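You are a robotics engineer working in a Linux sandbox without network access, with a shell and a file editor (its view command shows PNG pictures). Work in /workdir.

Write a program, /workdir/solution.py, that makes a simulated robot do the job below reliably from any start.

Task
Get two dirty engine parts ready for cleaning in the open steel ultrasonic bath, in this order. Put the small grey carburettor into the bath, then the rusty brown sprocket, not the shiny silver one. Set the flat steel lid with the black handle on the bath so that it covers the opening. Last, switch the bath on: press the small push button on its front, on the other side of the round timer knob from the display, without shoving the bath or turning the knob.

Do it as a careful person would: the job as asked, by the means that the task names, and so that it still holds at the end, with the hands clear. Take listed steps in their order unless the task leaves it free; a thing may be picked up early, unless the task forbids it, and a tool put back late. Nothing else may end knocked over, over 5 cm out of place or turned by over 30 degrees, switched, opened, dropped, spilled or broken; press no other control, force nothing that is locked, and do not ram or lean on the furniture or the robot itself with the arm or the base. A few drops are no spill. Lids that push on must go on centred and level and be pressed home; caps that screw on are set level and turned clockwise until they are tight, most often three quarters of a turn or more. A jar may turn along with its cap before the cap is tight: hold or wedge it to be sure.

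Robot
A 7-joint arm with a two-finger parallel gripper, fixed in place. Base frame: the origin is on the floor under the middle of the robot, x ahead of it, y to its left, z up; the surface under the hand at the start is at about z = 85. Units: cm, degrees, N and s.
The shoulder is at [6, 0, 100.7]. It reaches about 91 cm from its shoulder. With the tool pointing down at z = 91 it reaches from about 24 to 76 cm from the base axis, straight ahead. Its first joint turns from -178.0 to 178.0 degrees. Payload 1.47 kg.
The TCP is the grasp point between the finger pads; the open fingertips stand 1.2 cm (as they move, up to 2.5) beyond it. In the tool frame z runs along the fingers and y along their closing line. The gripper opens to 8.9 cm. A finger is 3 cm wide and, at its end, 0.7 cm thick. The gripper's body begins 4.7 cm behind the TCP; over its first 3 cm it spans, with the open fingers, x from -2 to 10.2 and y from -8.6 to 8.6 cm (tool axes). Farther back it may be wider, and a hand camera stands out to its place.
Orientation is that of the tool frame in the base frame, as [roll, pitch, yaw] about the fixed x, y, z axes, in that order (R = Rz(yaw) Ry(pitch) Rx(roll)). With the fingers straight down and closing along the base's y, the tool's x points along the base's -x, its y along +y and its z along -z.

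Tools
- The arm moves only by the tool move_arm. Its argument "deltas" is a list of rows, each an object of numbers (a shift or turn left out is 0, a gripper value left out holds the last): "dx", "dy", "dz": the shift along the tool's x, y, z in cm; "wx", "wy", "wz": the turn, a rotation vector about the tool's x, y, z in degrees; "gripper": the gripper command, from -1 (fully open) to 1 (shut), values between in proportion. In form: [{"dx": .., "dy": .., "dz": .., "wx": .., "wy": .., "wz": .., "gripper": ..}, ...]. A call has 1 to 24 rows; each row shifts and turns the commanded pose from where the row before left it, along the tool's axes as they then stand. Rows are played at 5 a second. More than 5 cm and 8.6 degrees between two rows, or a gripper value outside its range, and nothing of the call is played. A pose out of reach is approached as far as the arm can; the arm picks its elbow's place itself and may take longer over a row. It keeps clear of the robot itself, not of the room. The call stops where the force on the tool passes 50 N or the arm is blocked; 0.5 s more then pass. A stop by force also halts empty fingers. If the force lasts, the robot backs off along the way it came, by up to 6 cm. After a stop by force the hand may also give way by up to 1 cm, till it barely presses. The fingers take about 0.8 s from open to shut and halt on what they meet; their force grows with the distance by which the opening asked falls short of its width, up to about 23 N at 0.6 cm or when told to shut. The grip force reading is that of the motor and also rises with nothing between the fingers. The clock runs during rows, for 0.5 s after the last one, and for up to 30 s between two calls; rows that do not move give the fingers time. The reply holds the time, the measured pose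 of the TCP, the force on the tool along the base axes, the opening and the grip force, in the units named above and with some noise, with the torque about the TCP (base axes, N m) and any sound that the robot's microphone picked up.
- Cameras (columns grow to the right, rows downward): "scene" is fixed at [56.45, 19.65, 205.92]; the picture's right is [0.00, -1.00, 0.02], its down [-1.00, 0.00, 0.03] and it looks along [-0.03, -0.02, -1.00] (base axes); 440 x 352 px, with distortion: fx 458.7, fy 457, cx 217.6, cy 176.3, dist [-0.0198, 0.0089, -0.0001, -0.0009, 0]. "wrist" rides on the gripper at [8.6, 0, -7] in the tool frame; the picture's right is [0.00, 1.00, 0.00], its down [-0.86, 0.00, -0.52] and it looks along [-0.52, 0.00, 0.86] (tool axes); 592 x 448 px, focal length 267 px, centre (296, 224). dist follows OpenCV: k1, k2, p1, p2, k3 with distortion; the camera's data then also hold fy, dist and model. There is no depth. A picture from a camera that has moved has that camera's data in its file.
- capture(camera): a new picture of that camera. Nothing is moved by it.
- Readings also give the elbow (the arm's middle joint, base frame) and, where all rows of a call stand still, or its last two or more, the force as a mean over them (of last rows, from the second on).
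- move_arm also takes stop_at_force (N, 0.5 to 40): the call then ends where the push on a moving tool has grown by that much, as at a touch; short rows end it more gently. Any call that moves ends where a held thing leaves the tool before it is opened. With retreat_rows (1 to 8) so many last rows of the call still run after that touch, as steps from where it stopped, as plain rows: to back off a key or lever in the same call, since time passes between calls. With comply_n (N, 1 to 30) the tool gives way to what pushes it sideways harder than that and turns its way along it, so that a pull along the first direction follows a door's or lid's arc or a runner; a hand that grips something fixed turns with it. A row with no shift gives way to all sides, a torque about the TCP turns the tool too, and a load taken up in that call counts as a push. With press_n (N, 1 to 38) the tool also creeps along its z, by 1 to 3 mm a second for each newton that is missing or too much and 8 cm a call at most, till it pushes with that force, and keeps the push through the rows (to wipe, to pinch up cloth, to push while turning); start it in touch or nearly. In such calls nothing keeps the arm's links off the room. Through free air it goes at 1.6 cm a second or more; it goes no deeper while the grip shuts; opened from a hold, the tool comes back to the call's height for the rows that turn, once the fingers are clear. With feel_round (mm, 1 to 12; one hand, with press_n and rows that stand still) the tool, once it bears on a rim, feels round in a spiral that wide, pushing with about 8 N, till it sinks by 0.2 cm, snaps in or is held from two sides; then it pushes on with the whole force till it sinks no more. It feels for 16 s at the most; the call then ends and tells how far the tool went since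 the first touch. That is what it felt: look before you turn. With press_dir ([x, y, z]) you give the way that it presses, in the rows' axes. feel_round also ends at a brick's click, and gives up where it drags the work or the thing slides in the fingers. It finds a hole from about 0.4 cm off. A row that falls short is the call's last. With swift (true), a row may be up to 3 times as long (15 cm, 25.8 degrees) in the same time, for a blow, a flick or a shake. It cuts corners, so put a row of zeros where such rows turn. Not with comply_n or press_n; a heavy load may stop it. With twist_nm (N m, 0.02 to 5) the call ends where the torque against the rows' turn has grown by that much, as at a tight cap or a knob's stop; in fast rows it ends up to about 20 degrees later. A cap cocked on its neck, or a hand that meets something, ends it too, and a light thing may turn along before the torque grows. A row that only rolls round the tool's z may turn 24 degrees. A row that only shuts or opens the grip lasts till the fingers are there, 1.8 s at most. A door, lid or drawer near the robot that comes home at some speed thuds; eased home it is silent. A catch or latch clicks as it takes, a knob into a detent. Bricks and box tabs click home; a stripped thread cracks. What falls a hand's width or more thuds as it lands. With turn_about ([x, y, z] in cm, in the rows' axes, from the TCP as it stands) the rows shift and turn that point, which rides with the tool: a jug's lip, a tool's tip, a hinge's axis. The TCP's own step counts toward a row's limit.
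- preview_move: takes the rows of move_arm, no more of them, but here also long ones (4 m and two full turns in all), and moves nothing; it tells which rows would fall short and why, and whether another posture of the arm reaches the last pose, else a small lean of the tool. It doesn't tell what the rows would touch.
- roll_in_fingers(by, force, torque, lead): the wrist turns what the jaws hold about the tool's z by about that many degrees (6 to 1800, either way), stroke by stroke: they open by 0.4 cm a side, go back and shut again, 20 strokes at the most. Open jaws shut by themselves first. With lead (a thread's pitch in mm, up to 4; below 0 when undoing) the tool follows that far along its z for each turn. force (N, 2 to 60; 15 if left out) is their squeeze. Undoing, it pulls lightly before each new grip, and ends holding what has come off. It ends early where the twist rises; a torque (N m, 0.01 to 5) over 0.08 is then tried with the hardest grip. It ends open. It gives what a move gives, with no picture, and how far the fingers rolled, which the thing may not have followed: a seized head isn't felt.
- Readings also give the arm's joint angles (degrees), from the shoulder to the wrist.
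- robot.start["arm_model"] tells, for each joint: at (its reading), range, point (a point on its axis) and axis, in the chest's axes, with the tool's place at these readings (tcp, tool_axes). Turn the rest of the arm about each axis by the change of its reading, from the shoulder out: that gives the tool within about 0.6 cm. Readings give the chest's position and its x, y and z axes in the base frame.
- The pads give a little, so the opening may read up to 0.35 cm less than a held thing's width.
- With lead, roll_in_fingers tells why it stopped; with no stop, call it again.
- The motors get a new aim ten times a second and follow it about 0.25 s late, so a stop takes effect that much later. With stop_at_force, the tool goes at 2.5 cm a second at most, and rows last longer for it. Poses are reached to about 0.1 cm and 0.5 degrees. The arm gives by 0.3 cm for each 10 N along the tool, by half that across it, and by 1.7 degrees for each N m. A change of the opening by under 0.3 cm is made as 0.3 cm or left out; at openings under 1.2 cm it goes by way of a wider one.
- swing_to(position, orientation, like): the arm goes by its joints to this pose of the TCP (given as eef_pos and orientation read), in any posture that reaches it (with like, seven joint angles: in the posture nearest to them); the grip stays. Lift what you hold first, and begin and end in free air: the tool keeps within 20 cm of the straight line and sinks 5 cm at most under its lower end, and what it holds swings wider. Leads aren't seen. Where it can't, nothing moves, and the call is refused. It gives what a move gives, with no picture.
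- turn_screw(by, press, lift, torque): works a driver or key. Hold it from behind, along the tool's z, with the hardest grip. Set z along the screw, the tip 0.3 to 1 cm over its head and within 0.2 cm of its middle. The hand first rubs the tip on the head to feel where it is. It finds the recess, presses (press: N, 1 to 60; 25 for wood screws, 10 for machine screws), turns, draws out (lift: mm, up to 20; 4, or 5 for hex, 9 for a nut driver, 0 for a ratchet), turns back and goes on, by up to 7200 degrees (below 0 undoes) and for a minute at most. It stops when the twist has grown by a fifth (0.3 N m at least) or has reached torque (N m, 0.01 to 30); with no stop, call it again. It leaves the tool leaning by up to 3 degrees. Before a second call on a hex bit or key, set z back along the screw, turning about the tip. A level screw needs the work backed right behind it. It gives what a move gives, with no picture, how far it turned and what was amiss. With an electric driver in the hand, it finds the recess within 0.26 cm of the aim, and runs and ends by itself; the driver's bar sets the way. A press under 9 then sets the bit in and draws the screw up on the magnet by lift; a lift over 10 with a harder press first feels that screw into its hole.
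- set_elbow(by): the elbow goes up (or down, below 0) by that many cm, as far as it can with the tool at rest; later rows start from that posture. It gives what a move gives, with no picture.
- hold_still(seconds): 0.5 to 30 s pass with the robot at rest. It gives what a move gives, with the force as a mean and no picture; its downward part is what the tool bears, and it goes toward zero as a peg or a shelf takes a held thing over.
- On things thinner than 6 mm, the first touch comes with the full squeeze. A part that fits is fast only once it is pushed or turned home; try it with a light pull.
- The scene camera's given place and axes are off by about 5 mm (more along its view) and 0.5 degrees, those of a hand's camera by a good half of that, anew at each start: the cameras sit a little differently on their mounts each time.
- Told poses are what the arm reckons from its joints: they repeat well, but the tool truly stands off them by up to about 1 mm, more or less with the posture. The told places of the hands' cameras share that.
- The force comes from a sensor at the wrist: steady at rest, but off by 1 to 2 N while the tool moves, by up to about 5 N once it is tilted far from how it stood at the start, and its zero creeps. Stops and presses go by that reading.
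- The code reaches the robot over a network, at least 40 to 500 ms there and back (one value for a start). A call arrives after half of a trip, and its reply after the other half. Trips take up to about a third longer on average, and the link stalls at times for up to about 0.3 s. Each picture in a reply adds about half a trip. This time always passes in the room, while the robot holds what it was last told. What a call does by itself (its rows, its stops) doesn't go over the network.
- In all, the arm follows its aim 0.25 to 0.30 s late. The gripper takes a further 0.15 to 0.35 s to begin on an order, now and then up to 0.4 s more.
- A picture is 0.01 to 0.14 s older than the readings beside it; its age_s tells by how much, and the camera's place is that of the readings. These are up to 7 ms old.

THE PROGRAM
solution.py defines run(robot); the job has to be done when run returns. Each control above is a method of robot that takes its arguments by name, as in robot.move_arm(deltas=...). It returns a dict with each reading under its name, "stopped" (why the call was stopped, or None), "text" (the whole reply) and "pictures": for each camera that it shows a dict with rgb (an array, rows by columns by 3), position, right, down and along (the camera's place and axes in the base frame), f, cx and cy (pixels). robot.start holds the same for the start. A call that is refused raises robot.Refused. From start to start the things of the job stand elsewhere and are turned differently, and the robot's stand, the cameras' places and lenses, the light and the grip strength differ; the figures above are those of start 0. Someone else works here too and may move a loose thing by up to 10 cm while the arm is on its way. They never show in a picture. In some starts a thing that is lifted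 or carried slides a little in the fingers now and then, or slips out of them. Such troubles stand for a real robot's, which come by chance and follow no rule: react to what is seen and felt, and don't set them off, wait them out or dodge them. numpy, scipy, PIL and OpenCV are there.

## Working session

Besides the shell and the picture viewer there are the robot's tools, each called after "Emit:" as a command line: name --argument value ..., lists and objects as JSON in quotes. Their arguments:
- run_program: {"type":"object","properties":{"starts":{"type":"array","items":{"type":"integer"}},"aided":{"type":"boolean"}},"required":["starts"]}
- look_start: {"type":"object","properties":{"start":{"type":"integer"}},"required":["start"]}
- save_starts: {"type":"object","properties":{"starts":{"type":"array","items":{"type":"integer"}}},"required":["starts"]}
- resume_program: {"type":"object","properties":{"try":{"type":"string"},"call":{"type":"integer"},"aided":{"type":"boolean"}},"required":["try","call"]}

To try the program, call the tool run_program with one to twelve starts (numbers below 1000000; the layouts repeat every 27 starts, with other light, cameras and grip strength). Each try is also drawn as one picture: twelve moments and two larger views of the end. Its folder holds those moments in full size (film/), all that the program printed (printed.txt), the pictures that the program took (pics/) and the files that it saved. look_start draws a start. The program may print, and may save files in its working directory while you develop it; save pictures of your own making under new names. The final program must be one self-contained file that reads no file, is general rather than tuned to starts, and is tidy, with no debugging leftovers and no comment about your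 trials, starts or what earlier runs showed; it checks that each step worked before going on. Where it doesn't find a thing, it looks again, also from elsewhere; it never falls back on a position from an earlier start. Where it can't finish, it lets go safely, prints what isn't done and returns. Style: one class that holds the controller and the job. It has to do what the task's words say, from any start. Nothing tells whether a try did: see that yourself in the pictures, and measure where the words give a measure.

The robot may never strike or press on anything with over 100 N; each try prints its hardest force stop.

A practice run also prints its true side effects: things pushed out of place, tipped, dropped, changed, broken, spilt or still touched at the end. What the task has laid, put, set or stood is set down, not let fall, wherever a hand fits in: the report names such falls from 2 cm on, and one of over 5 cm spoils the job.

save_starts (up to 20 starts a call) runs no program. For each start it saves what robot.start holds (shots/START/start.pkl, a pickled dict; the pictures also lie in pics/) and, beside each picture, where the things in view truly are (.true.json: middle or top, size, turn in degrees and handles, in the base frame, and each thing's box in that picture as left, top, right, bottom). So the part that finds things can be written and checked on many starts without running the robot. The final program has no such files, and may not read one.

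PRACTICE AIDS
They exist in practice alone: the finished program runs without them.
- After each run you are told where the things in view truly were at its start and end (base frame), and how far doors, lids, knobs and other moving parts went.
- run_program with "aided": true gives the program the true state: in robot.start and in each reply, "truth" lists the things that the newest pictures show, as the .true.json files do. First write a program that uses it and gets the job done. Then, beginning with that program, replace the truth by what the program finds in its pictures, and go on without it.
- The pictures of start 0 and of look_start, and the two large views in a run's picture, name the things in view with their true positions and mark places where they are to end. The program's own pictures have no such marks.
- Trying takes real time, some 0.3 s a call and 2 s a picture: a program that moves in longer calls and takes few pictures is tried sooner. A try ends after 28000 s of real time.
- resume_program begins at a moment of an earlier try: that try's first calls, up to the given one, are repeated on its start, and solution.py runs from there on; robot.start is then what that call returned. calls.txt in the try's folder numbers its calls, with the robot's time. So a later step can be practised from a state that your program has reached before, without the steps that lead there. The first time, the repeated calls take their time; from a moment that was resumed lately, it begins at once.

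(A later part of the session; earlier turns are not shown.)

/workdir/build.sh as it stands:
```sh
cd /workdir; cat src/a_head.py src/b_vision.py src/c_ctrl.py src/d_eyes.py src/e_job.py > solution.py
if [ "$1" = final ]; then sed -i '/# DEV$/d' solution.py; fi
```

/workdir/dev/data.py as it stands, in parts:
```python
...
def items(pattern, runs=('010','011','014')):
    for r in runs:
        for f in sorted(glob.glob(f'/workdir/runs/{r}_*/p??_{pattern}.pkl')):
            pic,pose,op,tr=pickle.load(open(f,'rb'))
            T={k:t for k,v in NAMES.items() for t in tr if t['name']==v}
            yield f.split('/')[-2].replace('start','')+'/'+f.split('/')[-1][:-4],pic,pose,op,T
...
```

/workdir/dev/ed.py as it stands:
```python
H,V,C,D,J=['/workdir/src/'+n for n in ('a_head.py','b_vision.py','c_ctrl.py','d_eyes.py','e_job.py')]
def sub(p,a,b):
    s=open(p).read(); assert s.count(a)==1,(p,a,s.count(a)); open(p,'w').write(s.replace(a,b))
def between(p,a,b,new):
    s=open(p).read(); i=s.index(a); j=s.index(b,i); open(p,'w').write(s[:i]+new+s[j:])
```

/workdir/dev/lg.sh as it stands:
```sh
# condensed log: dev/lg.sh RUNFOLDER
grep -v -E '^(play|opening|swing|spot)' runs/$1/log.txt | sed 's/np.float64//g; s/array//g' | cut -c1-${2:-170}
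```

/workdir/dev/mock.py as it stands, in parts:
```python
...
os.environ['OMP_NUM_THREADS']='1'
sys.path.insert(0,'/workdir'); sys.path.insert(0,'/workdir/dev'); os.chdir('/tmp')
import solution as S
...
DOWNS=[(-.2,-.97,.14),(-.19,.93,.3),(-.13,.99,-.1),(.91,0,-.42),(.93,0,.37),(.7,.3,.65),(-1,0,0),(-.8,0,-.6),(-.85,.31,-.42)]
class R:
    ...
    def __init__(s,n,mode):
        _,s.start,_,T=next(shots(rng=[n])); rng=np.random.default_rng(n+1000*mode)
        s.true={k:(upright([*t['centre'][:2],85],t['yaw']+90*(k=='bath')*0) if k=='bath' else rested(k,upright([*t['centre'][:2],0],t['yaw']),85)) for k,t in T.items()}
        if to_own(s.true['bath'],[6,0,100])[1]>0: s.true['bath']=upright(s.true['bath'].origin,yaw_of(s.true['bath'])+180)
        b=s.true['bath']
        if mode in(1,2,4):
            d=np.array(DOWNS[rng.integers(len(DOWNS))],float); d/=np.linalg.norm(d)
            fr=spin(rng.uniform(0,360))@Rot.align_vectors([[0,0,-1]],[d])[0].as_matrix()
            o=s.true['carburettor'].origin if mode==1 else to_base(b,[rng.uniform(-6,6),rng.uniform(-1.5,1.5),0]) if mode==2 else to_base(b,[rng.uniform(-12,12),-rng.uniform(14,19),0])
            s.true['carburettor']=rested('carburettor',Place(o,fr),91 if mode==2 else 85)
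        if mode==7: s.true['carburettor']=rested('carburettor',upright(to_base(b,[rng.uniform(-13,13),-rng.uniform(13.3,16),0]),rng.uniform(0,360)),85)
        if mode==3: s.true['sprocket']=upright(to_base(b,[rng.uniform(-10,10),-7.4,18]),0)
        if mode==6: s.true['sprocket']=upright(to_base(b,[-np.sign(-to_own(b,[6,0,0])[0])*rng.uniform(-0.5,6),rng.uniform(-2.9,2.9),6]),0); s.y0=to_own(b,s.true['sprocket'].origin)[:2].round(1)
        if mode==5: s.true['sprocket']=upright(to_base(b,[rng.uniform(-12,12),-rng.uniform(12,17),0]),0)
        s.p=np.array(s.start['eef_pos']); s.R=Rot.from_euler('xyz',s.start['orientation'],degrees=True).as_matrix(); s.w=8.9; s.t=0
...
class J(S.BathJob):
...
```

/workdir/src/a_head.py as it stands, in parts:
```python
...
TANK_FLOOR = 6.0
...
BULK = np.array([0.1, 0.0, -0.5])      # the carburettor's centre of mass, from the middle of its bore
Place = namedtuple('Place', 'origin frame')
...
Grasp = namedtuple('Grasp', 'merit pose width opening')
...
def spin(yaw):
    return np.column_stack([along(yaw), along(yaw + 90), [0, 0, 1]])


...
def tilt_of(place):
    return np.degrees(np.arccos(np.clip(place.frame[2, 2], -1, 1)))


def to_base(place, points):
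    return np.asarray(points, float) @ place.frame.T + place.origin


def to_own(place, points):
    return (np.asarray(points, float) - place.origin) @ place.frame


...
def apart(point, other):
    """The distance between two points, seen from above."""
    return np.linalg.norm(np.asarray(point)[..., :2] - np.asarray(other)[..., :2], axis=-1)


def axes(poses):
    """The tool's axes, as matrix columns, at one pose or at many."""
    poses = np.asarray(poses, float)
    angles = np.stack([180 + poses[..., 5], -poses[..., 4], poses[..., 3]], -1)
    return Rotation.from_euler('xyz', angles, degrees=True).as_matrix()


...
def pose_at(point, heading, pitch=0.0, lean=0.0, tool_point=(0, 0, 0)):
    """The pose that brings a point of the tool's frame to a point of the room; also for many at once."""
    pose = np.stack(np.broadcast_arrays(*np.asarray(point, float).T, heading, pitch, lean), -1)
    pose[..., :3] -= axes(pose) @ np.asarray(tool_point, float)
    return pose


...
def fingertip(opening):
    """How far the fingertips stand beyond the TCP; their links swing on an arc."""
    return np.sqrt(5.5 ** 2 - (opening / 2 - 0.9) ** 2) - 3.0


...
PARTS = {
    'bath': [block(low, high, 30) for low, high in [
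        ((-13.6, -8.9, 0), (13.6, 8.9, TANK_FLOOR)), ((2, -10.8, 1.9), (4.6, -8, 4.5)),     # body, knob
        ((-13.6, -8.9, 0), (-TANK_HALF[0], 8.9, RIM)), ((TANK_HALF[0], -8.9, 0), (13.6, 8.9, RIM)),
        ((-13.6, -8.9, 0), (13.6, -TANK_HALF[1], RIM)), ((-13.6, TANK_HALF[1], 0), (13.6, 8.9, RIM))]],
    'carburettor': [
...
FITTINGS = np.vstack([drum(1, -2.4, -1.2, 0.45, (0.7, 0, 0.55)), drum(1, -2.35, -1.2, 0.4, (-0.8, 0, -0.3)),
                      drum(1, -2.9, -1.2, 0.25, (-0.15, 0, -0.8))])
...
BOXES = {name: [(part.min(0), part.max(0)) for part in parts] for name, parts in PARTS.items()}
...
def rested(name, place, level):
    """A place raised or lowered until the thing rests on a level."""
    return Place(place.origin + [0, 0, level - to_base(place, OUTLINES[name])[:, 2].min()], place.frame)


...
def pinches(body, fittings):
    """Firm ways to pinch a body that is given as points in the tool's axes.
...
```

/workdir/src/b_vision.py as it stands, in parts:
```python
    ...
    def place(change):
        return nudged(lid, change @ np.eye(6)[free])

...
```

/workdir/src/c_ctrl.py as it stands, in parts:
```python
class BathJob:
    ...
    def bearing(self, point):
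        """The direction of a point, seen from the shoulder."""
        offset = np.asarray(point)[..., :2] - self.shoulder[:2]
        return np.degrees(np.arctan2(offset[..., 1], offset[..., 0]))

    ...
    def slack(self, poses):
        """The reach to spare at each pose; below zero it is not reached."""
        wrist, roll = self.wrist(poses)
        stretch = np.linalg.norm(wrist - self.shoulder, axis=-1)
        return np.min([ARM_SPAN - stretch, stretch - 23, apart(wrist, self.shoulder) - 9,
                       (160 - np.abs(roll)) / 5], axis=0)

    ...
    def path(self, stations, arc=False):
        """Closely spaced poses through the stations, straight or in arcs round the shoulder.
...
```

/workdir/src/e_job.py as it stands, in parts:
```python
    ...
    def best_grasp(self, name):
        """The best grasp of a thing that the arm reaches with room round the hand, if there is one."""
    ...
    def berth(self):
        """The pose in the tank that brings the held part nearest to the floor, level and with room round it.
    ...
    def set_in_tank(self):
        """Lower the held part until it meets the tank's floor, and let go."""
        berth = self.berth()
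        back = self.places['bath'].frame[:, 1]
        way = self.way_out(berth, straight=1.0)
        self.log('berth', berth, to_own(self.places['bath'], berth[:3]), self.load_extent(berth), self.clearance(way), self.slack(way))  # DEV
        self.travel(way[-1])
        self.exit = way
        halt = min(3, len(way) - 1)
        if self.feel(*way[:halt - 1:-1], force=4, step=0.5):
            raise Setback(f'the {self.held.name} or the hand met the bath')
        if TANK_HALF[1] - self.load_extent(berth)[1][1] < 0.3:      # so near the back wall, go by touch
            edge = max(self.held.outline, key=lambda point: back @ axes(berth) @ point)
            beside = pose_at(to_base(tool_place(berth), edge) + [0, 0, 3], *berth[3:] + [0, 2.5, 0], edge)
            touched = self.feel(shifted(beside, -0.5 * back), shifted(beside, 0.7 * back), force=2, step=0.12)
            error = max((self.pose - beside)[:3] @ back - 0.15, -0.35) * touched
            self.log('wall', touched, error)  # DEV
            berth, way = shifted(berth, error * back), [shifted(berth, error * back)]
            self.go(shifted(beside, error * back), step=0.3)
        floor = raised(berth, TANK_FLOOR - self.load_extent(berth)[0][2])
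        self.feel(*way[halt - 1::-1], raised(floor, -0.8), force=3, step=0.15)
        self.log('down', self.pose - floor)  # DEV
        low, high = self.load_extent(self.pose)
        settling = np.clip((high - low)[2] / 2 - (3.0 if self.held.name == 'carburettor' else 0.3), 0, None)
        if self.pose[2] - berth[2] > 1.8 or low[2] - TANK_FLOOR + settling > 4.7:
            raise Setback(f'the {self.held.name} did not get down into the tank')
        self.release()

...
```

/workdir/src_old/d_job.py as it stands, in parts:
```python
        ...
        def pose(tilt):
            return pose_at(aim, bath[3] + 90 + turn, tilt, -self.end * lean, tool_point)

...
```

```bash
cd /workdir && cat > /tmp/e.py <<'EOF'
import sys; sys.path.insert(0,'/workdir/dev')
from ed import *
sub(J,"""        if self.pose[2] - berth[2] > 1.8 or low[2] - TANK_FLOOR + settling > 4.7:
""","""        askew = tilt_of(Place(0, axes(self.held.pose) @ self.held.place.frame)) > 20     # it may have swung down
        if self.pose[2] - berth[2] > 1.8 + 1.4 * askew or low[2] - TANK_FLOOR + settling > 4.7:
""")
sub('/workdir/dev/mock.py',"        if mode==7:","""        if mode==8:
            d=np.array(DOWNS[rng.integers(len(DOWNS))],float); d/=np.linalg.norm(d)
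            fr=spin(rng.uniform(0,360))@Rot.align_vectors([[0,0,-1]],[d])[0].as_matrix()
            e=1 if to_own(b,[6,0,100])[0]<0 else -1
            s.true['carburettor']=rested('carburettor',Place(to_base(b,[e*rng.uniform(17.5,21),rng.uniform(-8,3),0]),fr),85)
        if mode==7:""")
EOF
python /tmp/e.py && sh build.sh && OPENBLAS_NUM_THREADS=1 timeout 570 python dev/mock.py 8 2>&1 | cut -c1-150
```

```text
0 21s 42 |there is no way to grasp the carburettor|grasp the carburettor:
1 22s 60 |there is no way to grasp the carburettor|grasp the carburettor:
2 13s 112 |gc w4.3 p50 h3.8|x-5.2 y-1.3 p30 l7 c0.15/0.15 n9|fall-0.1|gs w6.1 p0 h0.5|x2.3 y2.9 p15 l0 c0.15/0.14 n11|gl w0.9 p20 h1.1
3 22s 53 |there is no way to grasp the carburettor|grasp the carburettor:
4 12s 110 |gc w4.0 p24 h4.9|x6.5 y-0.9 p12 l-7 c0.50/0.88 n8|fall-0.1|gs w6.1 p0 h0.5|x-2.3 y2.9 p12 l0 c0.15/0.15 n11|gl w0.9 p15 h1.1
5 12s 114 |noside|gc w3.7 p62 h5.6|x-5.7 y-1.4 p28 l7 c0.50/0.79 n9|fall-0.1|gs w6.1 p0 h0.5|x1.5 y3.0 p21 l7 c0.14/0.15 n11|gl w0.9 p26 h1.0
6 11s 110 |gc w2.8 p22 h4.1|x-6.7 y1.0 p14 l14 c0.48/0.90 n8|fall-0.1|gs w6.1 p0 h0.5|x1.5 y3.0 p20 l7 c0.15/0.15 n11|gl w0.9 p26 h1.0
7 11s 108 |gc w4.8 p30 h5.0|x-5.3 y-1.0 p12 l7 c0.50/1.15 n9|fall-0.1|gs w6.1 p0 h0.5|x2.3 y2.9 p12 l0 c0.15/0.15 n11|gl w0.9 p17 h1.1
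8 24s 62 |there is no way to grasp the carburettor|grasp the carburettor:
9 11s 109 |gc w2.9 p30 h4.5|x-5.5 y0.0 p12 l7 c0.49/0.85 n8|fall-0.1|gs w6.1 p0 h0.5|x1.5 y2.9 p12 l7 c0.08/-0.01 n11|gl w0.9 p18 h1.1
10 13s 109 |gc w4.6 p34 h4.1|x-5.4 y1.0 p22 l7 c0.45/1.03 n8|fall-0.1|gs w6.1 p0 h0.5|x1.5 y2.9 p14 l7 c0.15/0.15 n11|gl w0.9 p14 h1.1
11 23s 107 |noside|gc w2.9 p48 h4.7|x-1.5 y-0.8 p24 l-14 c0.44/0.94 n9|fall-0.1|gs w6.1 p0 h0.5|x1.5 y3.1 p24 l7 c-0.02/-0.10 n9|fall2.0|gl w0.9 p28 h
12 14s 113 |gc w2.9 p36 h1.9|x-6.9 y1.4 p12 l14 c0.06/0.15 n9|fall1.7|gs w6.1 p0 h0.5|x1.5 y1.4 p14 l7 c0.20/0.41 n11|fall0.2|gl w0.9 p20 h1.1
13 23s 108 |gc w2.8 p36 h4.3|x-1.5 y-0.9 p18 l-14 c0.50/0.95 n8|fall-0.1|gs w6.1 p0 h0.5|x5.4 y1.4 p15 l-14 c0.15/0.48 n10|fall1.6|gl w0.9 p18 h1.1
14 10s 107 |gc w4.3 p30 h4.4|x5.3 y-1.0 p22 l-7 c0.47/1.07 n8|fall-0.1|gs w6.1 p0 h0.5|x-3.0 y2.9 p16 l7 c0.15/0.14 n11|gl w0.9 p21 h1.1
15 17s 102 |noside|gc w3.6 p40 h5.6|x-6.6 y0.0 p30 l7 c0.47/0.89 n7|fall-0.1|gs w6.1 p0 h0.5|x2.3 y3.1 p24 l0 c0.06/0.14 n10|fall1.0|gl w0.9 p28 h1.0
16 24s 27 |noside|there is no way to grasp the carburettor|grasp the carburettor:
17 24s 43 |there is no way to grasp the carburettor|grasp the carburettor:
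18 11s 106 |gc w2.9 p12 h4.4|x5.9 y0.8 p12 l-14 c0.45/0.80 n8|fall-0.1|gs w6.1 p0 h0.5|x-2.3 y2.9 p16 l0 c0.15/0.15 n11|gl w0.9 p20 h1.1
19 17s 110 |gc w3.0 p26 h2.3|x-5.3 y0.8 p12 l14 c0.04/0.23 n9|fall0.1|gs w6.1 p0 h0.5|x3.8 y1.4 p12 l-7 c0.03/0.35 n11|fall0.2|gl w0.9 p18 h1.1
20 11s 112 |gc w4.3 p26 h2.9|x-6.8 y1.6 p14 l14 c0.15/0.15 n9|fall0.1|gs w6.1 p0 h0.5|x2.3 y1.4 p12 l0 c0.29/0.62 n11|fall0.4|gl w0.9 p20 h1.1
21 23s 57 |there is no way to grasp the carburettor|grasp the carburettor:
22 12s 114 |gc w3.0 p26 h3.6|x-6.1 y0.8 p14 l14 c0.45/0.66 n9|fall-0.1|gs w6.1 p0 h0.5|x2.3 y1.4 p14 l0 c0.05/0.28 n11|fall0.4|gl w0.9 p22 h1.0
23 24s 41 |there is no way to grasp the carburettor|grasp the carburettor:
24 13s 111 |gc w2.9 p60 h4.7|x-3.4 y-0.7 p22 l0 c0.49/0.36 n9|fall-0.1|gs w6.1 p0 h0.5|x-0.8 y3.0 p20 l7 c-0.23/-0.23 n11|gl w0.9 p24 h1.0
25 22s 55 |there is no way to grasp the carburettor|grasp the carburettor:
26 20s 26 |noside|there is no way to grasp the carburettor|grasp the carburettor:
```

```bash
cd /workdir && cat > dev/m7.py <<'EOF'
import sys; sys.path.insert(0,'/workdir/dev')
from mock import *
def offers(s,place,extras,leans,wmax=5.2,hmin=2.0):
        bath=s.places['bath']
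        bulk = to_base(place, BULK)
        body, fittings = (to_base(place, points) - bulk for points in (np.vstack(PARTS['carburettor']), FITTINGS))
        for turn, pitch, lean in itertools.product(range(-90,91,15), extras, leans):
            angles = s.bearing(bulk) + turn, pitch, lean
            frame = axes([0, 0, 0, *angles])
            if s.slack(pose_at(bulk+[0,0,1.5],*angles,(0,0,2.4)))<-1: continue
            tips, holds, width, spread = pinches(body @ frame, fittings @ frame)
            tips, lever = tips @ frame.T, apart(holds @ frame.T, [0, 0])
            height = tips[:, 2] - body[:, 2].min()
            merit = (np.minimum(height, 4.5) - 0.6 * np.maximum(height - 4.5, 0) - 0.8 * width - (1 + lever) / (0.2 + spread) - 0.5 * lever)
            merit[(height < hmin) | (width > wmax)] = -np.inf
            for index in np.argsort(-merit)[:12:4]:
                if np.isfinite(merit[index]):
                    pose = pose_at(bulk + tips[index], *angles, (0, 0, fingertip(width[index])))
                    yield Grasp(3 * merit[index], pose, width[index], width[index] + 1.9)
for n in map(int,sys.argv[2:]):
    r=R(n,int(sys.argv[1])); j=J(r); j.lines=[]; j.places=dict(r.true); j.places={k:v for k,v in j.places.items() if k in BOXES}
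    c=j.places['carburettor']
    out=[]
    for ex,le,w in [(range(0,81,8),[0,-12,12,-24,24],5.2),(range(0,81,8),[0,-12,12,-24,24,-36,36,-48,48],6.6)]:
        j.carburettor_grasps=lambda p: offers(j,p,ex,le,w)
        g=j.best_grasp('carburettor'); out.append(None if g is None else (round(g.merit,1),(g.pose[3:]-[j.bearing(c.origin),0,0]).round().tolist(),round(g.width,1)))
    print(n,round(apart(c.origin,j.shoulder),1),to_own(j.places['bath'],c.origin).round(1),out)
EOF
OPENBLAS_NUM_THREADS=1 python dev/m7.py 8 0 1 3 8 16 17 21 23 25 26 | sed 's/np.float64//g'
```

```text
0 78.0 [-19.5   0.5   2.4] [None, ((-12.8), [-45.0, 56.0, -12.0], np.float32(6.4))]
1 79.5 [-20.7   1.7   2.7] [None, ((-5.7), [-15.0, 72.0, -24.0], np.float32(6.1))]
3 73.0 [-20.2  -5.1   2.4] [None, ((-16.6), [90.0, 8.0, -12.0], np.float32(6.0))]
8 73.4 [-18.3   0.7   4. ] [None, ((-1.3), [45.0, 8.0, -36.0], np.float32(5.8))]
16 82.7 [-19.1   2.6   2.4] [((-6.7), [-75.0, 72.0, 24.0], np.float32(4.8)), ((-5.2), [-75.0, 56.0, 24.0], np.float32(5.9))]
17 79.1 [-18.8   2.1   3.4] [None, ((-7.7), [15.0, 32.0, -48.0], np.float32(4.3))]
21 76.2 [-17.7  -2.9   2.4] [None, None]
23 76.3 [20.5 -1.   2.4] [None, ((-11.2), [-45.0, 16.0, 48.0], np.float32(6.5))]
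25 75.3 [-20.8  -2.4   2.4] [None, ((-6.7), [-75.0, 48.0, 12.0], np.float32(6.1))]
26 85.0 [-17.7   2.8   2.4] [None, ((-13.6), [30.0, 24.0, -48.0], np.float32(5.0))]
```

Emit:
run_program --starts '[131,132,133,134,135,136,137,138,139,140,141,142]'

```text
start 131: the program ran to its end; ended at 335 s after 101 calls; force stops 0; side effects: carburettor was let fall 3 cm into its place; picture: runs/036_start131/film.png
truly, at the start (base frame, cm): carburettor middle [44.6, 36.7, 89.3], turned 100.0 degrees; ultrasonic bath middle [60.9, 48.3, 94.0], turned -45.0 degrees; worn drive sprocket middle [30.2, 25.1, 85.3], turned 136.0 degrees; bath lid middle [14.8, 49.9, 86.6], turned -155.0 degrees; ultrasonic bath timer knob middle [56.5, 39.0, 88.2], turned to 0.0 degrees (shut 0.0, open 270.0)
truly, at the end (base frame, cm): ultrasonic bath middle [60.9, 48.3, 94.0], turned -45.0 degrees; bath lid middle [14.8, 49.9, 86.6], turned -155.0 degrees; ultrasonic bath timer knob middle [56.5, 39.0, 88.2], turned to 0.0 degrees (shut 0.0, open 270.0)
truly, parts that move: ultrasonic bath timer knob turns from 0 (shut) to 270 (open) degrees: 0 at the start, 0 to 0 on the way, 0 at the end; ultrasonic bath power button slides from 0 (shut) to 2 (open) mm: -0 at the start, -0 to -0 on the way, -0 at the end
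180.1 the lid is no longer where it was
205.0 the lid is no longer where it was
230.3 the lid is no longer where it was
255.3 the lid is no longer where it was
279.1 the lid is no longer where it was
303.4 the lid is no longer where it was
327.8 the lid is no longer where it was
Not done, as the lid is no longer where it was: set the lid on the bath; switch the bath on

start 132: the program ran to its end; ended at 277 s after 86 calls; force stops 0; side effects: none; picture: runs/036_start132/film.png
truly, at the start (base frame, cm): carburettor middle [60.1, 7.1, 89.3], turned -79.0 degrees; ultrasonic bath middle [81.1, 4.3, 94.0], turned -93.0 degrees; worn drive sprocket middle [49.4, 3.3, 85.3], turned -25.0 degrees; bath lid middle [50.2, 39.3, 86.6], turned -26.0 degrees
truly, at the end (base frame, cm): ultrasonic bath middle [81.0, 4.3, 94.0], turned -94.0 degrees; bath lid middle [80.9, 4.2, 104.6], turned -93.0 degrees; ultrasonic bath timer knob middle [71.1, 1.5, 88.2], turned to 0.0 degrees (shut 0.0, open 270.0); microfibre cloth middle [57.8, -24.0, 85.3], its own corners [[46.4, -12.2, 85.3], [45.9, -34.6, 85.3], [68.5, -35.3, 85.5], [69.0, -12.9, 85.4]], 100% lying open
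truly, parts that move: ultrasonic bath timer knob turns from 0 (shut) to 270 (open) degrees: 0 at the start, 0 to 0 on the way, 0 at the end; ultrasonic bath power button slides from 0 (shut) to 2 (open) mm: -0 at the start, -0 to -0 on the way, -0 at the end
245.7 the lamp has not come on

start 133: the program ran to its end; ended at 256 s after 80 calls; force stops 0; side effects: none; picture: runs/036_start133/film.png
truly, at the start (base frame, cm): carburettor middle [36.2, 21.6, 89.3], turned -86.0 degrees; ultrasonic bath middle [53.9, 55.3, 94.0], turned -45.0 degrees; worn drive sprocket middle [22.3, 24.1, 85.3], turned 105.0 degrees; bath lid middle [10.5, 65.3, 86.6], turned 171.0 degrees; ultrasonic bath power button middle [54.2, 42.3, 87.6], slid to -0.0 (shut 0.0, open 0.2)
truly, at the end (base frame, cm): ultrasonic bath middle [53.9, 55.3, 94.0], turned -45.0 degrees; bath lid middle [53.9, 55.3, 104.6], turned 134.0 degrees; ultrasonic bath timer knob middle [49.4, 46.1, 88.2], turned to 0.0 degrees (shut 0.0, open 270.0); microfibre cloth middle [61.4, 20.4, 85.3], its own corners [[45.0, 20.6, 85.3], [60.4, 4.5, 85.3], [76.9, 20.0, 85.5], [61.5, 36.2, 85.4]], 100% lying open
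truly, parts that move: ultrasonic bath power button slides from 0 (shut) to 2 (open) mm: -0 at the start, -0 to -0 on the way, -0 at the end; ultrasonic bath timer knob turns from 0 (shut) to 270 (open) degrees: 0 at the start, 0 to 0 on the way, 0 at the end

start 134: the program ran to its end; ended at 235 s after 76 calls; force stops 0; side effects: none; picture: runs/036_start134/film.png
truly, at the start (base frame, cm): carburettor middle [43.8, 10.3, 89.3], turned -6.0 degrees; ultrasonic bath middle [78.4, 18.0, 94.0], turned -97.0 degrees; worn drive sprocket middle [59.3, 16.8, 85.3], turned -173.0 degrees; bath lid middle [50.0, 45.4, 86.6], turned -18.0 degrees
truly, at the end (base frame, cm): ultrasonic bath middle [78.4, 18.0, 94.0], turned -97.0 degrees; bath lid middle [78.4, 18.1, 104.6], turned -96.0 degrees; ultrasonic bath timer knob middle [68.4, 15.8, 88.2], turned to 0.0 degrees (shut 0.0, open 270.0)
truly, parts that move: ultrasonic bath timer knob turns from 0 (shut) to 270 (open) degrees: 0 at the start, 0 to 0 on the way, 0 at the end; ultrasonic bath power button slides from 0 (shut) to 2 (open) mm: -0 at the start, -0 to -0 on the way, -0 at the end

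start 135: the program ran to its end; ended at 339 s after 101 calls; force stops 0; side effects: none; picture: runs/036_start135/film.png
truly, at the start (base frame, cm): carburettor middle [51.6, 28.7, 89.3], turned -98.0 degrees; ultrasonic bath middle [73.3, 17.4, 94.0], turned -93.0 degrees; worn drive sprocket middle [38.9, -12.3, 85.3], turned 167.0 degrees; bath lid middle [49.6, 45.9, 86.6], turned -172.0 degrees
truly, at the end (base frame, cm): ultrasonic bath middle [73.3, 17.4, 94.0], turned -93.0 degrees; bath lid middle [73.4, 17.4, 104.6], turned 87.0 degrees; ultrasonic bath timer knob middle [63.5, 14.6, 88.2], turned to 0.0 degrees (shut 0.0, open 270.0)
truly, parts that move: ultrasonic bath timer knob turns from 0 (shut) to 270 (open) degrees: 0 at the start, 0 to 0 on the way, 0 at the end; ultrasonic bath power button slides from 0 (shut) to 2 (open) mm: -0 at the start, -0 to -0 on the way, -0 at the end
73.9 the carburettor is no longer where it was
310.1 the lamp has not come on

start 136: the program ran to its end; ended at 209 s after 75 calls; force stops 0; side effects: none; picture: runs/036_start136/film.png
truly, at the start (base frame, cm): carburettor middle [48.4, 17.3, 89.3], turned -165.0 degrees; ultrasonic bath middle [77.2, 11.0, 94.0], turned -90.0 degrees; worn drive sprocket middle [39.7, 2.9, 85.3], turned 13.0 degrees; bath lid middle [49.4, 53.1, 86.6], turned 124.0 degrees
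truly, at the end (base frame, cm): ultrasonic bath middle [77.2, 11.0, 94.0], turned -90.0 degrees; bath lid middle [77.4, 11.0, 104.6], turned 90.0 degrees; ultrasonic bath timer knob middle [67.6, 7.6, 88.2], turned to 0.0 degrees (shut 0.0, open 270.0); microfibre cloth middle [57.8, -19.0, 85.3], its own corners [[46.4, -7.2, 85.3], [45.9, -29.6, 85.3], [68.5, -30.3, 85.5], [69.0, -7.9, 85.4]], 100% lying open
truly, parts that move: ultrasonic bath timer knob turns from 0 (shut) to 270 (open) degrees: 0 at the start, 0 to 0 on the way, 0 at the end; ultrasonic bath power button slides from 0 (shut) to 2 (open) mm: -0 at the start, -0 to -0 on the way, -0 at the end

start 137: the program ran to its end; ended at 248 s after 77 calls; force stops 0; side effects: none; picture: runs/036_start137/film.png
truly, at the start (base frame, cm): carburettor middle [35.4, -37.7, 89.3], turned 30.0 degrees; ultrasonic bath middle [62.4, -46.8, 94.0], turned -135.0 degrees; worn drive sprocket middle [32.2, -28.1, 85.3], turned -63.0 degrees; bath lid middle [67.7, 2.8, 86.6], turned -117.0 degrees; ultrasonic bath power button middle [49.3, -47.1, 87.6], slid to -0.0 (shut 0.0, open 0.2)
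truly, at the end (base frame, cm): ultrasonic bath middle [62.4, -46.8, 94.0], turned -135.0 degrees; bath lid middle [62.4, -46.9, 104.6], turned -135.0 degrees; ultrasonic bath timer knob middle [53.2, -42.4, 88.2], turned to 0.0 degrees (shut 0.0, open 270.0); microfibre cloth middle [27.5, -54.3, 85.3], its own corners [[27.7, -37.9, 85.3], [11.5, -53.4, 85.3], [27.0, -69.8, 85.5], [43.2, -54.4, 85.4]], 100% lying open
truly, parts that move: ultrasonic bath power button slides from 0 (shut) to 2 (open) mm: -0 at the start, -0 to -0 on the way, -0 at the end; ultrasonic bath timer knob turns from 0 (shut) to 270 (open) degrees: 0 at the start, 0 to 0 on the way, 0 at the end

start 138: the program ran to its end; ended at 416 s after 175 calls; force stops 0; side effects: carburettor on the floor; picture: runs/036_start138/film.png
truly, at the start (base frame, cm): carburettor middle [37.8, -20.4, 89.3], turned 112.0 degrees; ultrasonic bath middle [62.4, -46.8, 94.0], turned -135.0 degrees; worn drive sprocket middle [38.6, -41.4, 85.3], turned 119.0 degrees; bath lid middle [61.4, -4.2, 86.6], turned 71.0 degrees; ultrasonic bath power button middle [49.3, -47.1, 87.6], slid to -0.0 (shut 0.0, open 0.2); microfibre cloth middle [27.5, -54.3, 85.3], its own corners [[27.7, -37.9, 85.3], [11.5, -53.4, 85.3], [27.0, -69.8, 85.5], [43.2, -54.4, 85.4]], 100% lying open
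truly, at the end (base frame, cm): ultrasonic bath middle [62.4, -46.8, 94.0], turned -135.0 degrees; worn drive sprocket middle [38.6, -41.4, 85.3], turned 119.0 degrees; bath lid middle [61.4, -4.2, 86.6], turned 71.0 degrees
truly, parts that move: ultrasonic bath power button slides from 0 (shut) to 2 (open) mm: -0 at the start, -0 to -0 on the way, -0 at the end; ultrasonic bath timer knob turns from 0 (shut) to 270 (open) degrees: 0 at the start, 0 to 0 on the way, 0 at the end
43.6 the carburettor is no longer where it was
88.0 the carburettor slipped out of the fingers
150.5 the carburettor is not to be seen
215.9 the carburettor is not to be seen
277.6 the carburettor is not to be seen
352.9 the carburettor is not to be seen
411.2 the carburettor is not to be seen
Not done, as the carburettor is not to be seen: put the carburettor into the bath; put the sprocket into the bath; set the lid on the bath; switch the bath on

start 139: the program ran to its end; ended at 234 s after 77 calls; force stops 0; side effects: none; picture: runs/036_start139/film.png
truly, at the start (base frame, cm): carburettor middle [57.5, -3.2, 89.3], turned 32.0 degrees; ultrasonic bath middle [76.4, 3.9, 94.0], turned -85.0 degrees; worn drive sprocket middle [43.1, -2.3, 85.3], turned -1.0 degrees; bath lid middle [47.0, 41.0, 86.6], turned -118.0 degrees
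truly, at the end (base frame, cm): ultrasonic bath middle [76.4, 3.9, 94.0], turned -85.0 degrees; bath lid middle [76.5, 3.7, 104.6], turned 95.0 degrees; ultrasonic bath timer knob middle [67.1, -0.3, 88.2], turned to 0.0 degrees (shut 0.0, open 270.0); microfibre cloth middle [57.8, -24.0, 85.3], its own corners [[46.4, -12.2, 85.3], [45.9, -34.6, 85.3], [68.5, -35.3, 85.5], [69.0, -12.9, 85.4]], 100% lying open; sponge middle [73.9, -19.0, 86.6]
truly, parts that move: ultrasonic bath timer knob turns from 0 (shut) to 270 (open) degrees: 0 at the start, 0 to 0 on the way, 0 at the end; ultrasonic bath power button slides from 0 (shut) to 2 (open) mm: -0 at the start, -0 to -0 on the way, -0 at the end

start 140: the program ran to its end; ended at 272 s after 93 calls; force stops 0; side effects: none; picture: runs/036_start140/film.png
truly, at the start (base frame, cm): carburettor middle [38.8, -23.5, 89.3], turned -129.0 degrees; ultrasonic bath middle [69.2, -42.5, 94.0], turned -136.0 degrees; worn drive sprocket middle [52.5, -34.9, 85.3], turned -159.0 degrees; bath lid middle [68.0, -6.7, 86.6], turned -106.0 degrees; ultrasonic bath power button middle [56.1, -42.7, 87.6], slid to -0.0 (shut 0.0, open 0.2)
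truly, at the end (base frame, cm): ultrasonic bath middle [69.2, -42.5, 94.0], turned -136.0 degrees; bath lid middle [69.3, -42.8, 104.6], turned -135.0 degrees; ultrasonic bath timer knob middle [60.1, -38.0, 88.2], turned to 0.0 degrees (shut 0.0, open 270.0); microfibre cloth middle [31.0, -50.8, 85.3], its own corners [[31.2, -34.4, 85.3], [15.0, -49.8, 85.3], [30.6, -66.3, 85.5], [46.7, -50.9, 85.4]], 100% lying open
truly, parts that move: ultrasonic bath power button slides from 0 (shut) to 2 (open) mm: -0 at the start, -0 to -0 on the way, -0 at the end; ultrasonic bath timer knob turns from 0 (shut) to 270 (open) degrees: 0 at the start, 0 to 0 on the way, 0 at the end
106.5 the sprocket is no longer where it was

start 141: the program ran to its end; ended at 253 s after 80 calls; force stops 0; side effects: none; picture: runs/036_start141/film.png
truly, at the start (base frame, cm): carburettor middle [34.5, 38.7, 89.3], turned -42.0 degrees; ultrasonic bath middle [43.2, 65.9, 94.0], turned -45.0 degrees; worn drive sprocket middle [17.5, 44.7, 85.3], turned 75.0 degrees; bath lid middle [4.8, 61.9, 86.6], turned -112.0 degrees
truly, at the end (base frame, cm): ultrasonic bath middle [43.2, 65.9, 94.0], turned -45.0 degrees; bath lid middle [43.3, 65.9, 104.6], turned 134.0 degrees; ultrasonic bath timer knob middle [38.8, 56.7, 88.2], turned to 0.0 degrees (shut 0.0, open 270.0); microfibre cloth middle [50.8, 31.0, 85.3], its own corners [[34.4, 31.2, 85.3], [49.8, 15.1, 85.3], [66.3, 30.6, 85.5], [50.8, 46.8, 85.4]], 100% lying open
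truly, parts that move: ultrasonic bath timer knob turns from 0 (shut) to 270 (open) degrees: 0 at the start, 0 to 0 on the way, 0 at the end; ultrasonic bath power button slides from 0 (shut) to 2 (open) mm: -0 at the start, -0 to -0 on the way, -0 at the end

start 142: the program ran to its end; ended at 236 s after 87 calls; force stops 0; side effects: none; picture: runs/036_start142/film.png
truly, at the start (base frame, cm): carburettor middle [53.6, -1.9, 89.3], turned 14.0 degrees; ultrasonic bath middle [77.2, 6.0, 94.0], turned -90.0 degrees; worn drive sprocket middle [47.1, 9.5, 85.3], turned -63.0 degrees; bath lid middle [51.2, 34.6, 86.6], turned -60.0 degrees
truly, at the end (base frame, cm): ultrasonic bath middle [77.2, 6.0, 94.0], turned -90.0 degrees; bath lid middle [77.1, 5.9, 104.6], turned 89.0 degrees; ultrasonic bath timer knob middle [67.6, 2.6, 88.2], turned to 0.0 degrees (shut 0.0, open 270.0); microfibre cloth middle [57.8, -24.0, 85.3], its own corners [[46.4, -12.2, 85.3], [45.9, -34.6, 85.3], [68.5, -35.3, 85.5], [69.0, -12.9, 85.4]], 100% lying open
truly, parts that move: ultrasonic bath timer knob turns from 0 (shut) to 270 (open) degrees: 0 at the start, 0 to 0 on the way, 0 at the end; ultrasonic bath power button slides from 0 (shut) to 2 (open) mm: -0 at the start, -0 to -0 on the way, -0 at the end
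206.7 the lamp has not come on
```

```bash
cd /workdir; sh dev/lg.sh 036_start131 140 | head -70; echo; sh dev/lg.sh 036_start138 140 | head -30; grep -n -B8 -A2 'slipped' runs/036_start138/log.txt | cut -c1-220
```

```text
pic 1 look_from_find
bath 0.99 [ 0.2   0.04 -0.38]
FOUND bath [60.93 48.18 85.  ] -45.11 0.0
tank carburettor []
pic 2 look_from_find
part carburettor 0.62 [44.73 36.47 88.85] 0.0
pic 3 look_from_measure_part
part carburettor 0.67 [44.71 36.47 88.85] 0.0
pic 4 look_from_measure_part
part carburettor 0.69 [44.7  36.47 88.85] 0.0
FOUND carburettor [44.7  36.47 88.85] 100.0 0.0
grasp carburettor Grasp(merit=(9.364953891415276), pose=([ 44.83,  35.95,  92.54, 104.87,  12.  ,   0.  ]), width=np.float32(2.799457), open
pic 5 confirm_take
confirm carburettor 0.71 [0. 0. 0.]
pic 6 confirm_take
confirm carburettor 0.85 [0. 0. 0.]
berth [62.06 42.07 99.87 44.87 27.    0.  ] [ 5.13 -3.51 14.87] (([ 2.31, -5.85,  7.1 ]), ([ 8.32,  1.73, 16.06])) [ 0.09 -0.13 -0.13 -0.15 
down [-0.02  0.    2.52  0.13 -0.2  -0.1 ]
pic 7 look_from_check_bath
tank carburettor [(0.46, [63.5, 44.0, 94.8])]
IN TANK carburettor 0.84 [63.56 44.09 94.85] [ 4.75 -1.02  9.85] 0.0
bath 0.98 [ 0.    0.02 -0.04]
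FOUND bath [60.92 48.18 85.  ] -45.12 0.0
tank sprocket []
pic 8 look_from_find
part sprocket 0.54 [30.14 25.   85.  ] 0.0
FOUND sprocket [30.14 25.   85.  ] 21.0 0.0
grasp sprocket Grasp(merit=9.0, pose=([30.73, 25.61, 87.56, 46.01,  0.  ,  0.  ]), width=6.1, opening=7.8) 9.0
pic 9 confirm_take
confirm sprocket 0.66 [0.   0.14 0.  ]
pic 10 confirm_take
confirm sprocket 0.69 [0. 0. 0.]
berth [60.57 50.99 95.27 44.87 13.5   0.  ] [-2.24  1.73 10.27] (([-5.31, -1.52,  7.3 ]), ([0.77, 4.41, 8.74])) [ 0.06 -0.2  -0.15 -0.21 -0.
down [-0.04 -0.06  0.49  0.13 -0.5   0.3 ]
pic 11 look_from_check_bath
tank sprocket [(0.45, [60.5, 51.0, 91.0])]
IN TANK sprocket 0.6 [60.36 50.86 91.  ] [-2.32  1.46  6.  ] 0.0
bath 0.99 [-0.01 -0.    0.02]
FOUND bath [60.95 48.19 85.  ] -45.13 0.0
pic 12 look_from_find
lid [0.38 0.68]
FOUND lid [ 64.39  51.48 103.  ] 134.78 0.0
grasp lid Grasp(merit=(5.348835582358477), pose=([ 63.89,  50.99, 106.96, 134.78,  -0.  , -28.  ]), width=0.9, opening=3.0) 5.35
pic 13 confirm_take
SETBACK the lid is no longer where it was
pic 14 look_from_check_bath
pic 15 look_from_find
lid [0.37 0.9 ]
FOUND lid [ 64.59  51.61 103.  ] 134.79 0.0
grasp lid Grasp(merit=(5.1269249911684955), pose=([ 64.1 ,  51.12, 106.96, -45.21,  -0.  ,  28.  ]), width=0.9, opening=3.0) 5.13
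pic 16 confirm_take
SETBACK the lid is no longer where it was
pic 17 look_from_check_bath
pic 18 look_from_find
lid [0.36 0.9 ]
FOUND lid [ 64.62  51.63 103.  ] 134.84 0.0
grasp lid Grasp(merit=(5.097735551339321), pose=([ 64.12,  51.14, 106.96, -45.16,  -0.  ,  28.  ]), width=0.9, opening=3.0) 5.1
pic 19 confirm_take
SETBACK the lid is no longer where it was
pic 20 look_from_check_bath
pic 21 look_from_find
lid [0.37 0.9 ]
FOUND lid [ 64.63  51.67 103.  ] 134.86 0.0
grasp lid Grasp(merit=(5.059737269008645), pose=([ 64.14,  51.18, 106.96, 134.86,  -0.  , -28.  ]), width=0.9, opening=3.0) 5.06
pic 22 confirm_take
SETBACK the lid is no longer where it was
pic 23 look_from_check_bath
pic 24 look_from_find
lid [0.37 0.9 ]
FOUND lid [ 64.62  51.68 103.  ] 134.87 0.0

pic 1 look_from_find
bath 1.0 [-0.22  0.06  0.59]
FOUND bath [ 62.36 -46.8   85.  ] -134.96 0.0
tank carburettor []
pic 2 look_from_find
part carburettor 0.67 [ 37.76 -20.44  88.85] 0.0
pic 3 look_from_measure_part
part carburettor 0.74 [ 37.78 -20.44  88.85] 0.0
FOUND carburettor [ 37.78 -20.44  88.85] 112.5 0.0
grasp carburettor Grasp(merit=(9.558717406348709), pose=([ 37.89, -20.65,  92.34, 105.04,  12.  ,   0.  ]), width=np.float32(2.9034019), ope
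pic 4 confirm_take
confirm carburettor -0.25 [2.   1.57 0.  ]
SETBACK the carburettor is no longer where it was
pic 5 look_from_check_bath
tank carburettor []
pic 6 look_from_find
pic 7 look_from_find
part carburettor 0.71 [ 35.19 -11.02  88.85] 0.0
FOUND carburettor [ 35.19 -11.02  88.85] 112.5 0.0
grasp carburettor Grasp(merit=(9.545479275426047), pose=([ 35.31, -11.23,  92.34, 105.03,  12.  ,   0.  ]), width=np.float32(2.9038234), ope
pic 8 confirm_take
confirm carburettor 0.74 [0. 0. 0.]
pic 9 confirm_take
confirm carburettor 0.87 [ 0.   -0.14  0.  ]
berth [ 65.45 -42.04  99.15 -32.97  12.     7.  ] [-5.53 -1.21 14.15] (([-9.88, -4.98,  6.5 ]), ([-3.14,  3.23, 15.36])) [0.5  0.87 1.2  1.7
SETBACK the carburettor slipped out of the fingers
pic 10 look_from_check_bath
tank carburettor []
pic 11 look_from_find
pic 12 look_from_outlooks
43-confirm carburettor 0.74 [0. 0. 0.]
44-play [ 35.31 -11.23  92.34 105.03  12.     0.  ] -> [ 35.29 -11.3   92.36 105.    11.8    0.2 ] [0.0, 0.1, -0.2] 4.88 [  17.  -28.  -40.  144.   -9.   65. -120.]   77.0
45-pic 9 confirm_take
46-confirm carburettor 0.87 [ 0.   -0.14  0.  ]
47-opening 1.5 2.59 28.3 [0.5, 1.1, 1.4] [ 35.31 -11.28  92.43 105.1   11.8   -0.1 ]
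48-play [ 35.41 -11.68  98.89 105.1   11.8   -0.1 ] -> [ 35.42 -11.69  98.87 105.1   11.8    0.2 ] [-0.1, 0.0, -3.2] 2.59 [  16.  -32.  -37.  136.   -8.   77. -118.]   82.4
49-berth [ 65.45 -42.04  99.15 -32.97  12.     7.  ] [-5.53 -1.21 14.15] (array([-9.88, -4.98,  6.5 ]), array([-3.14,  3.23, 15.36])) [0.5  0.87 1.2  1.74 1.84 1.87 2.22 2.7 ] [0.71 0.38 1.25 1.72 2.45 1.85 2.52 1.87]
50-play [ 49.87 -25.55 109.    23.49  19.01   4.22] -> [ 43.65 -18.67 104.28  61.    15.6    2.4 ] [0.4, 0.0, -0.2] 1.47 [ 13. -13. -43. 115.   7.  77. -92.] stopped in row 10: the held thing left the tool; the command t
51:SETBACK the carburettor slipped out of the fingers
52-play [ 57.25 -42.52 117.66 -39.5   20.4   -0.1 ] -> [ 57.25 -42.56 117.61 -39.3   20.4   -0.3 ] [0.1, -0.3, 0.1] 1.47 [-15.  36. -50.  48.  32.  85. -12.]  thud, thud 92.6
53-swing [ 57.25 -42.52 117.66 -39.5   20.4   -0.1 ] [ 57.29 -42.52 117.62 -39.6   20.6   -0.2 ] [-39.4, 28.8, -0.3, 50.1, 0.0, 80.6, -0.1] None
```

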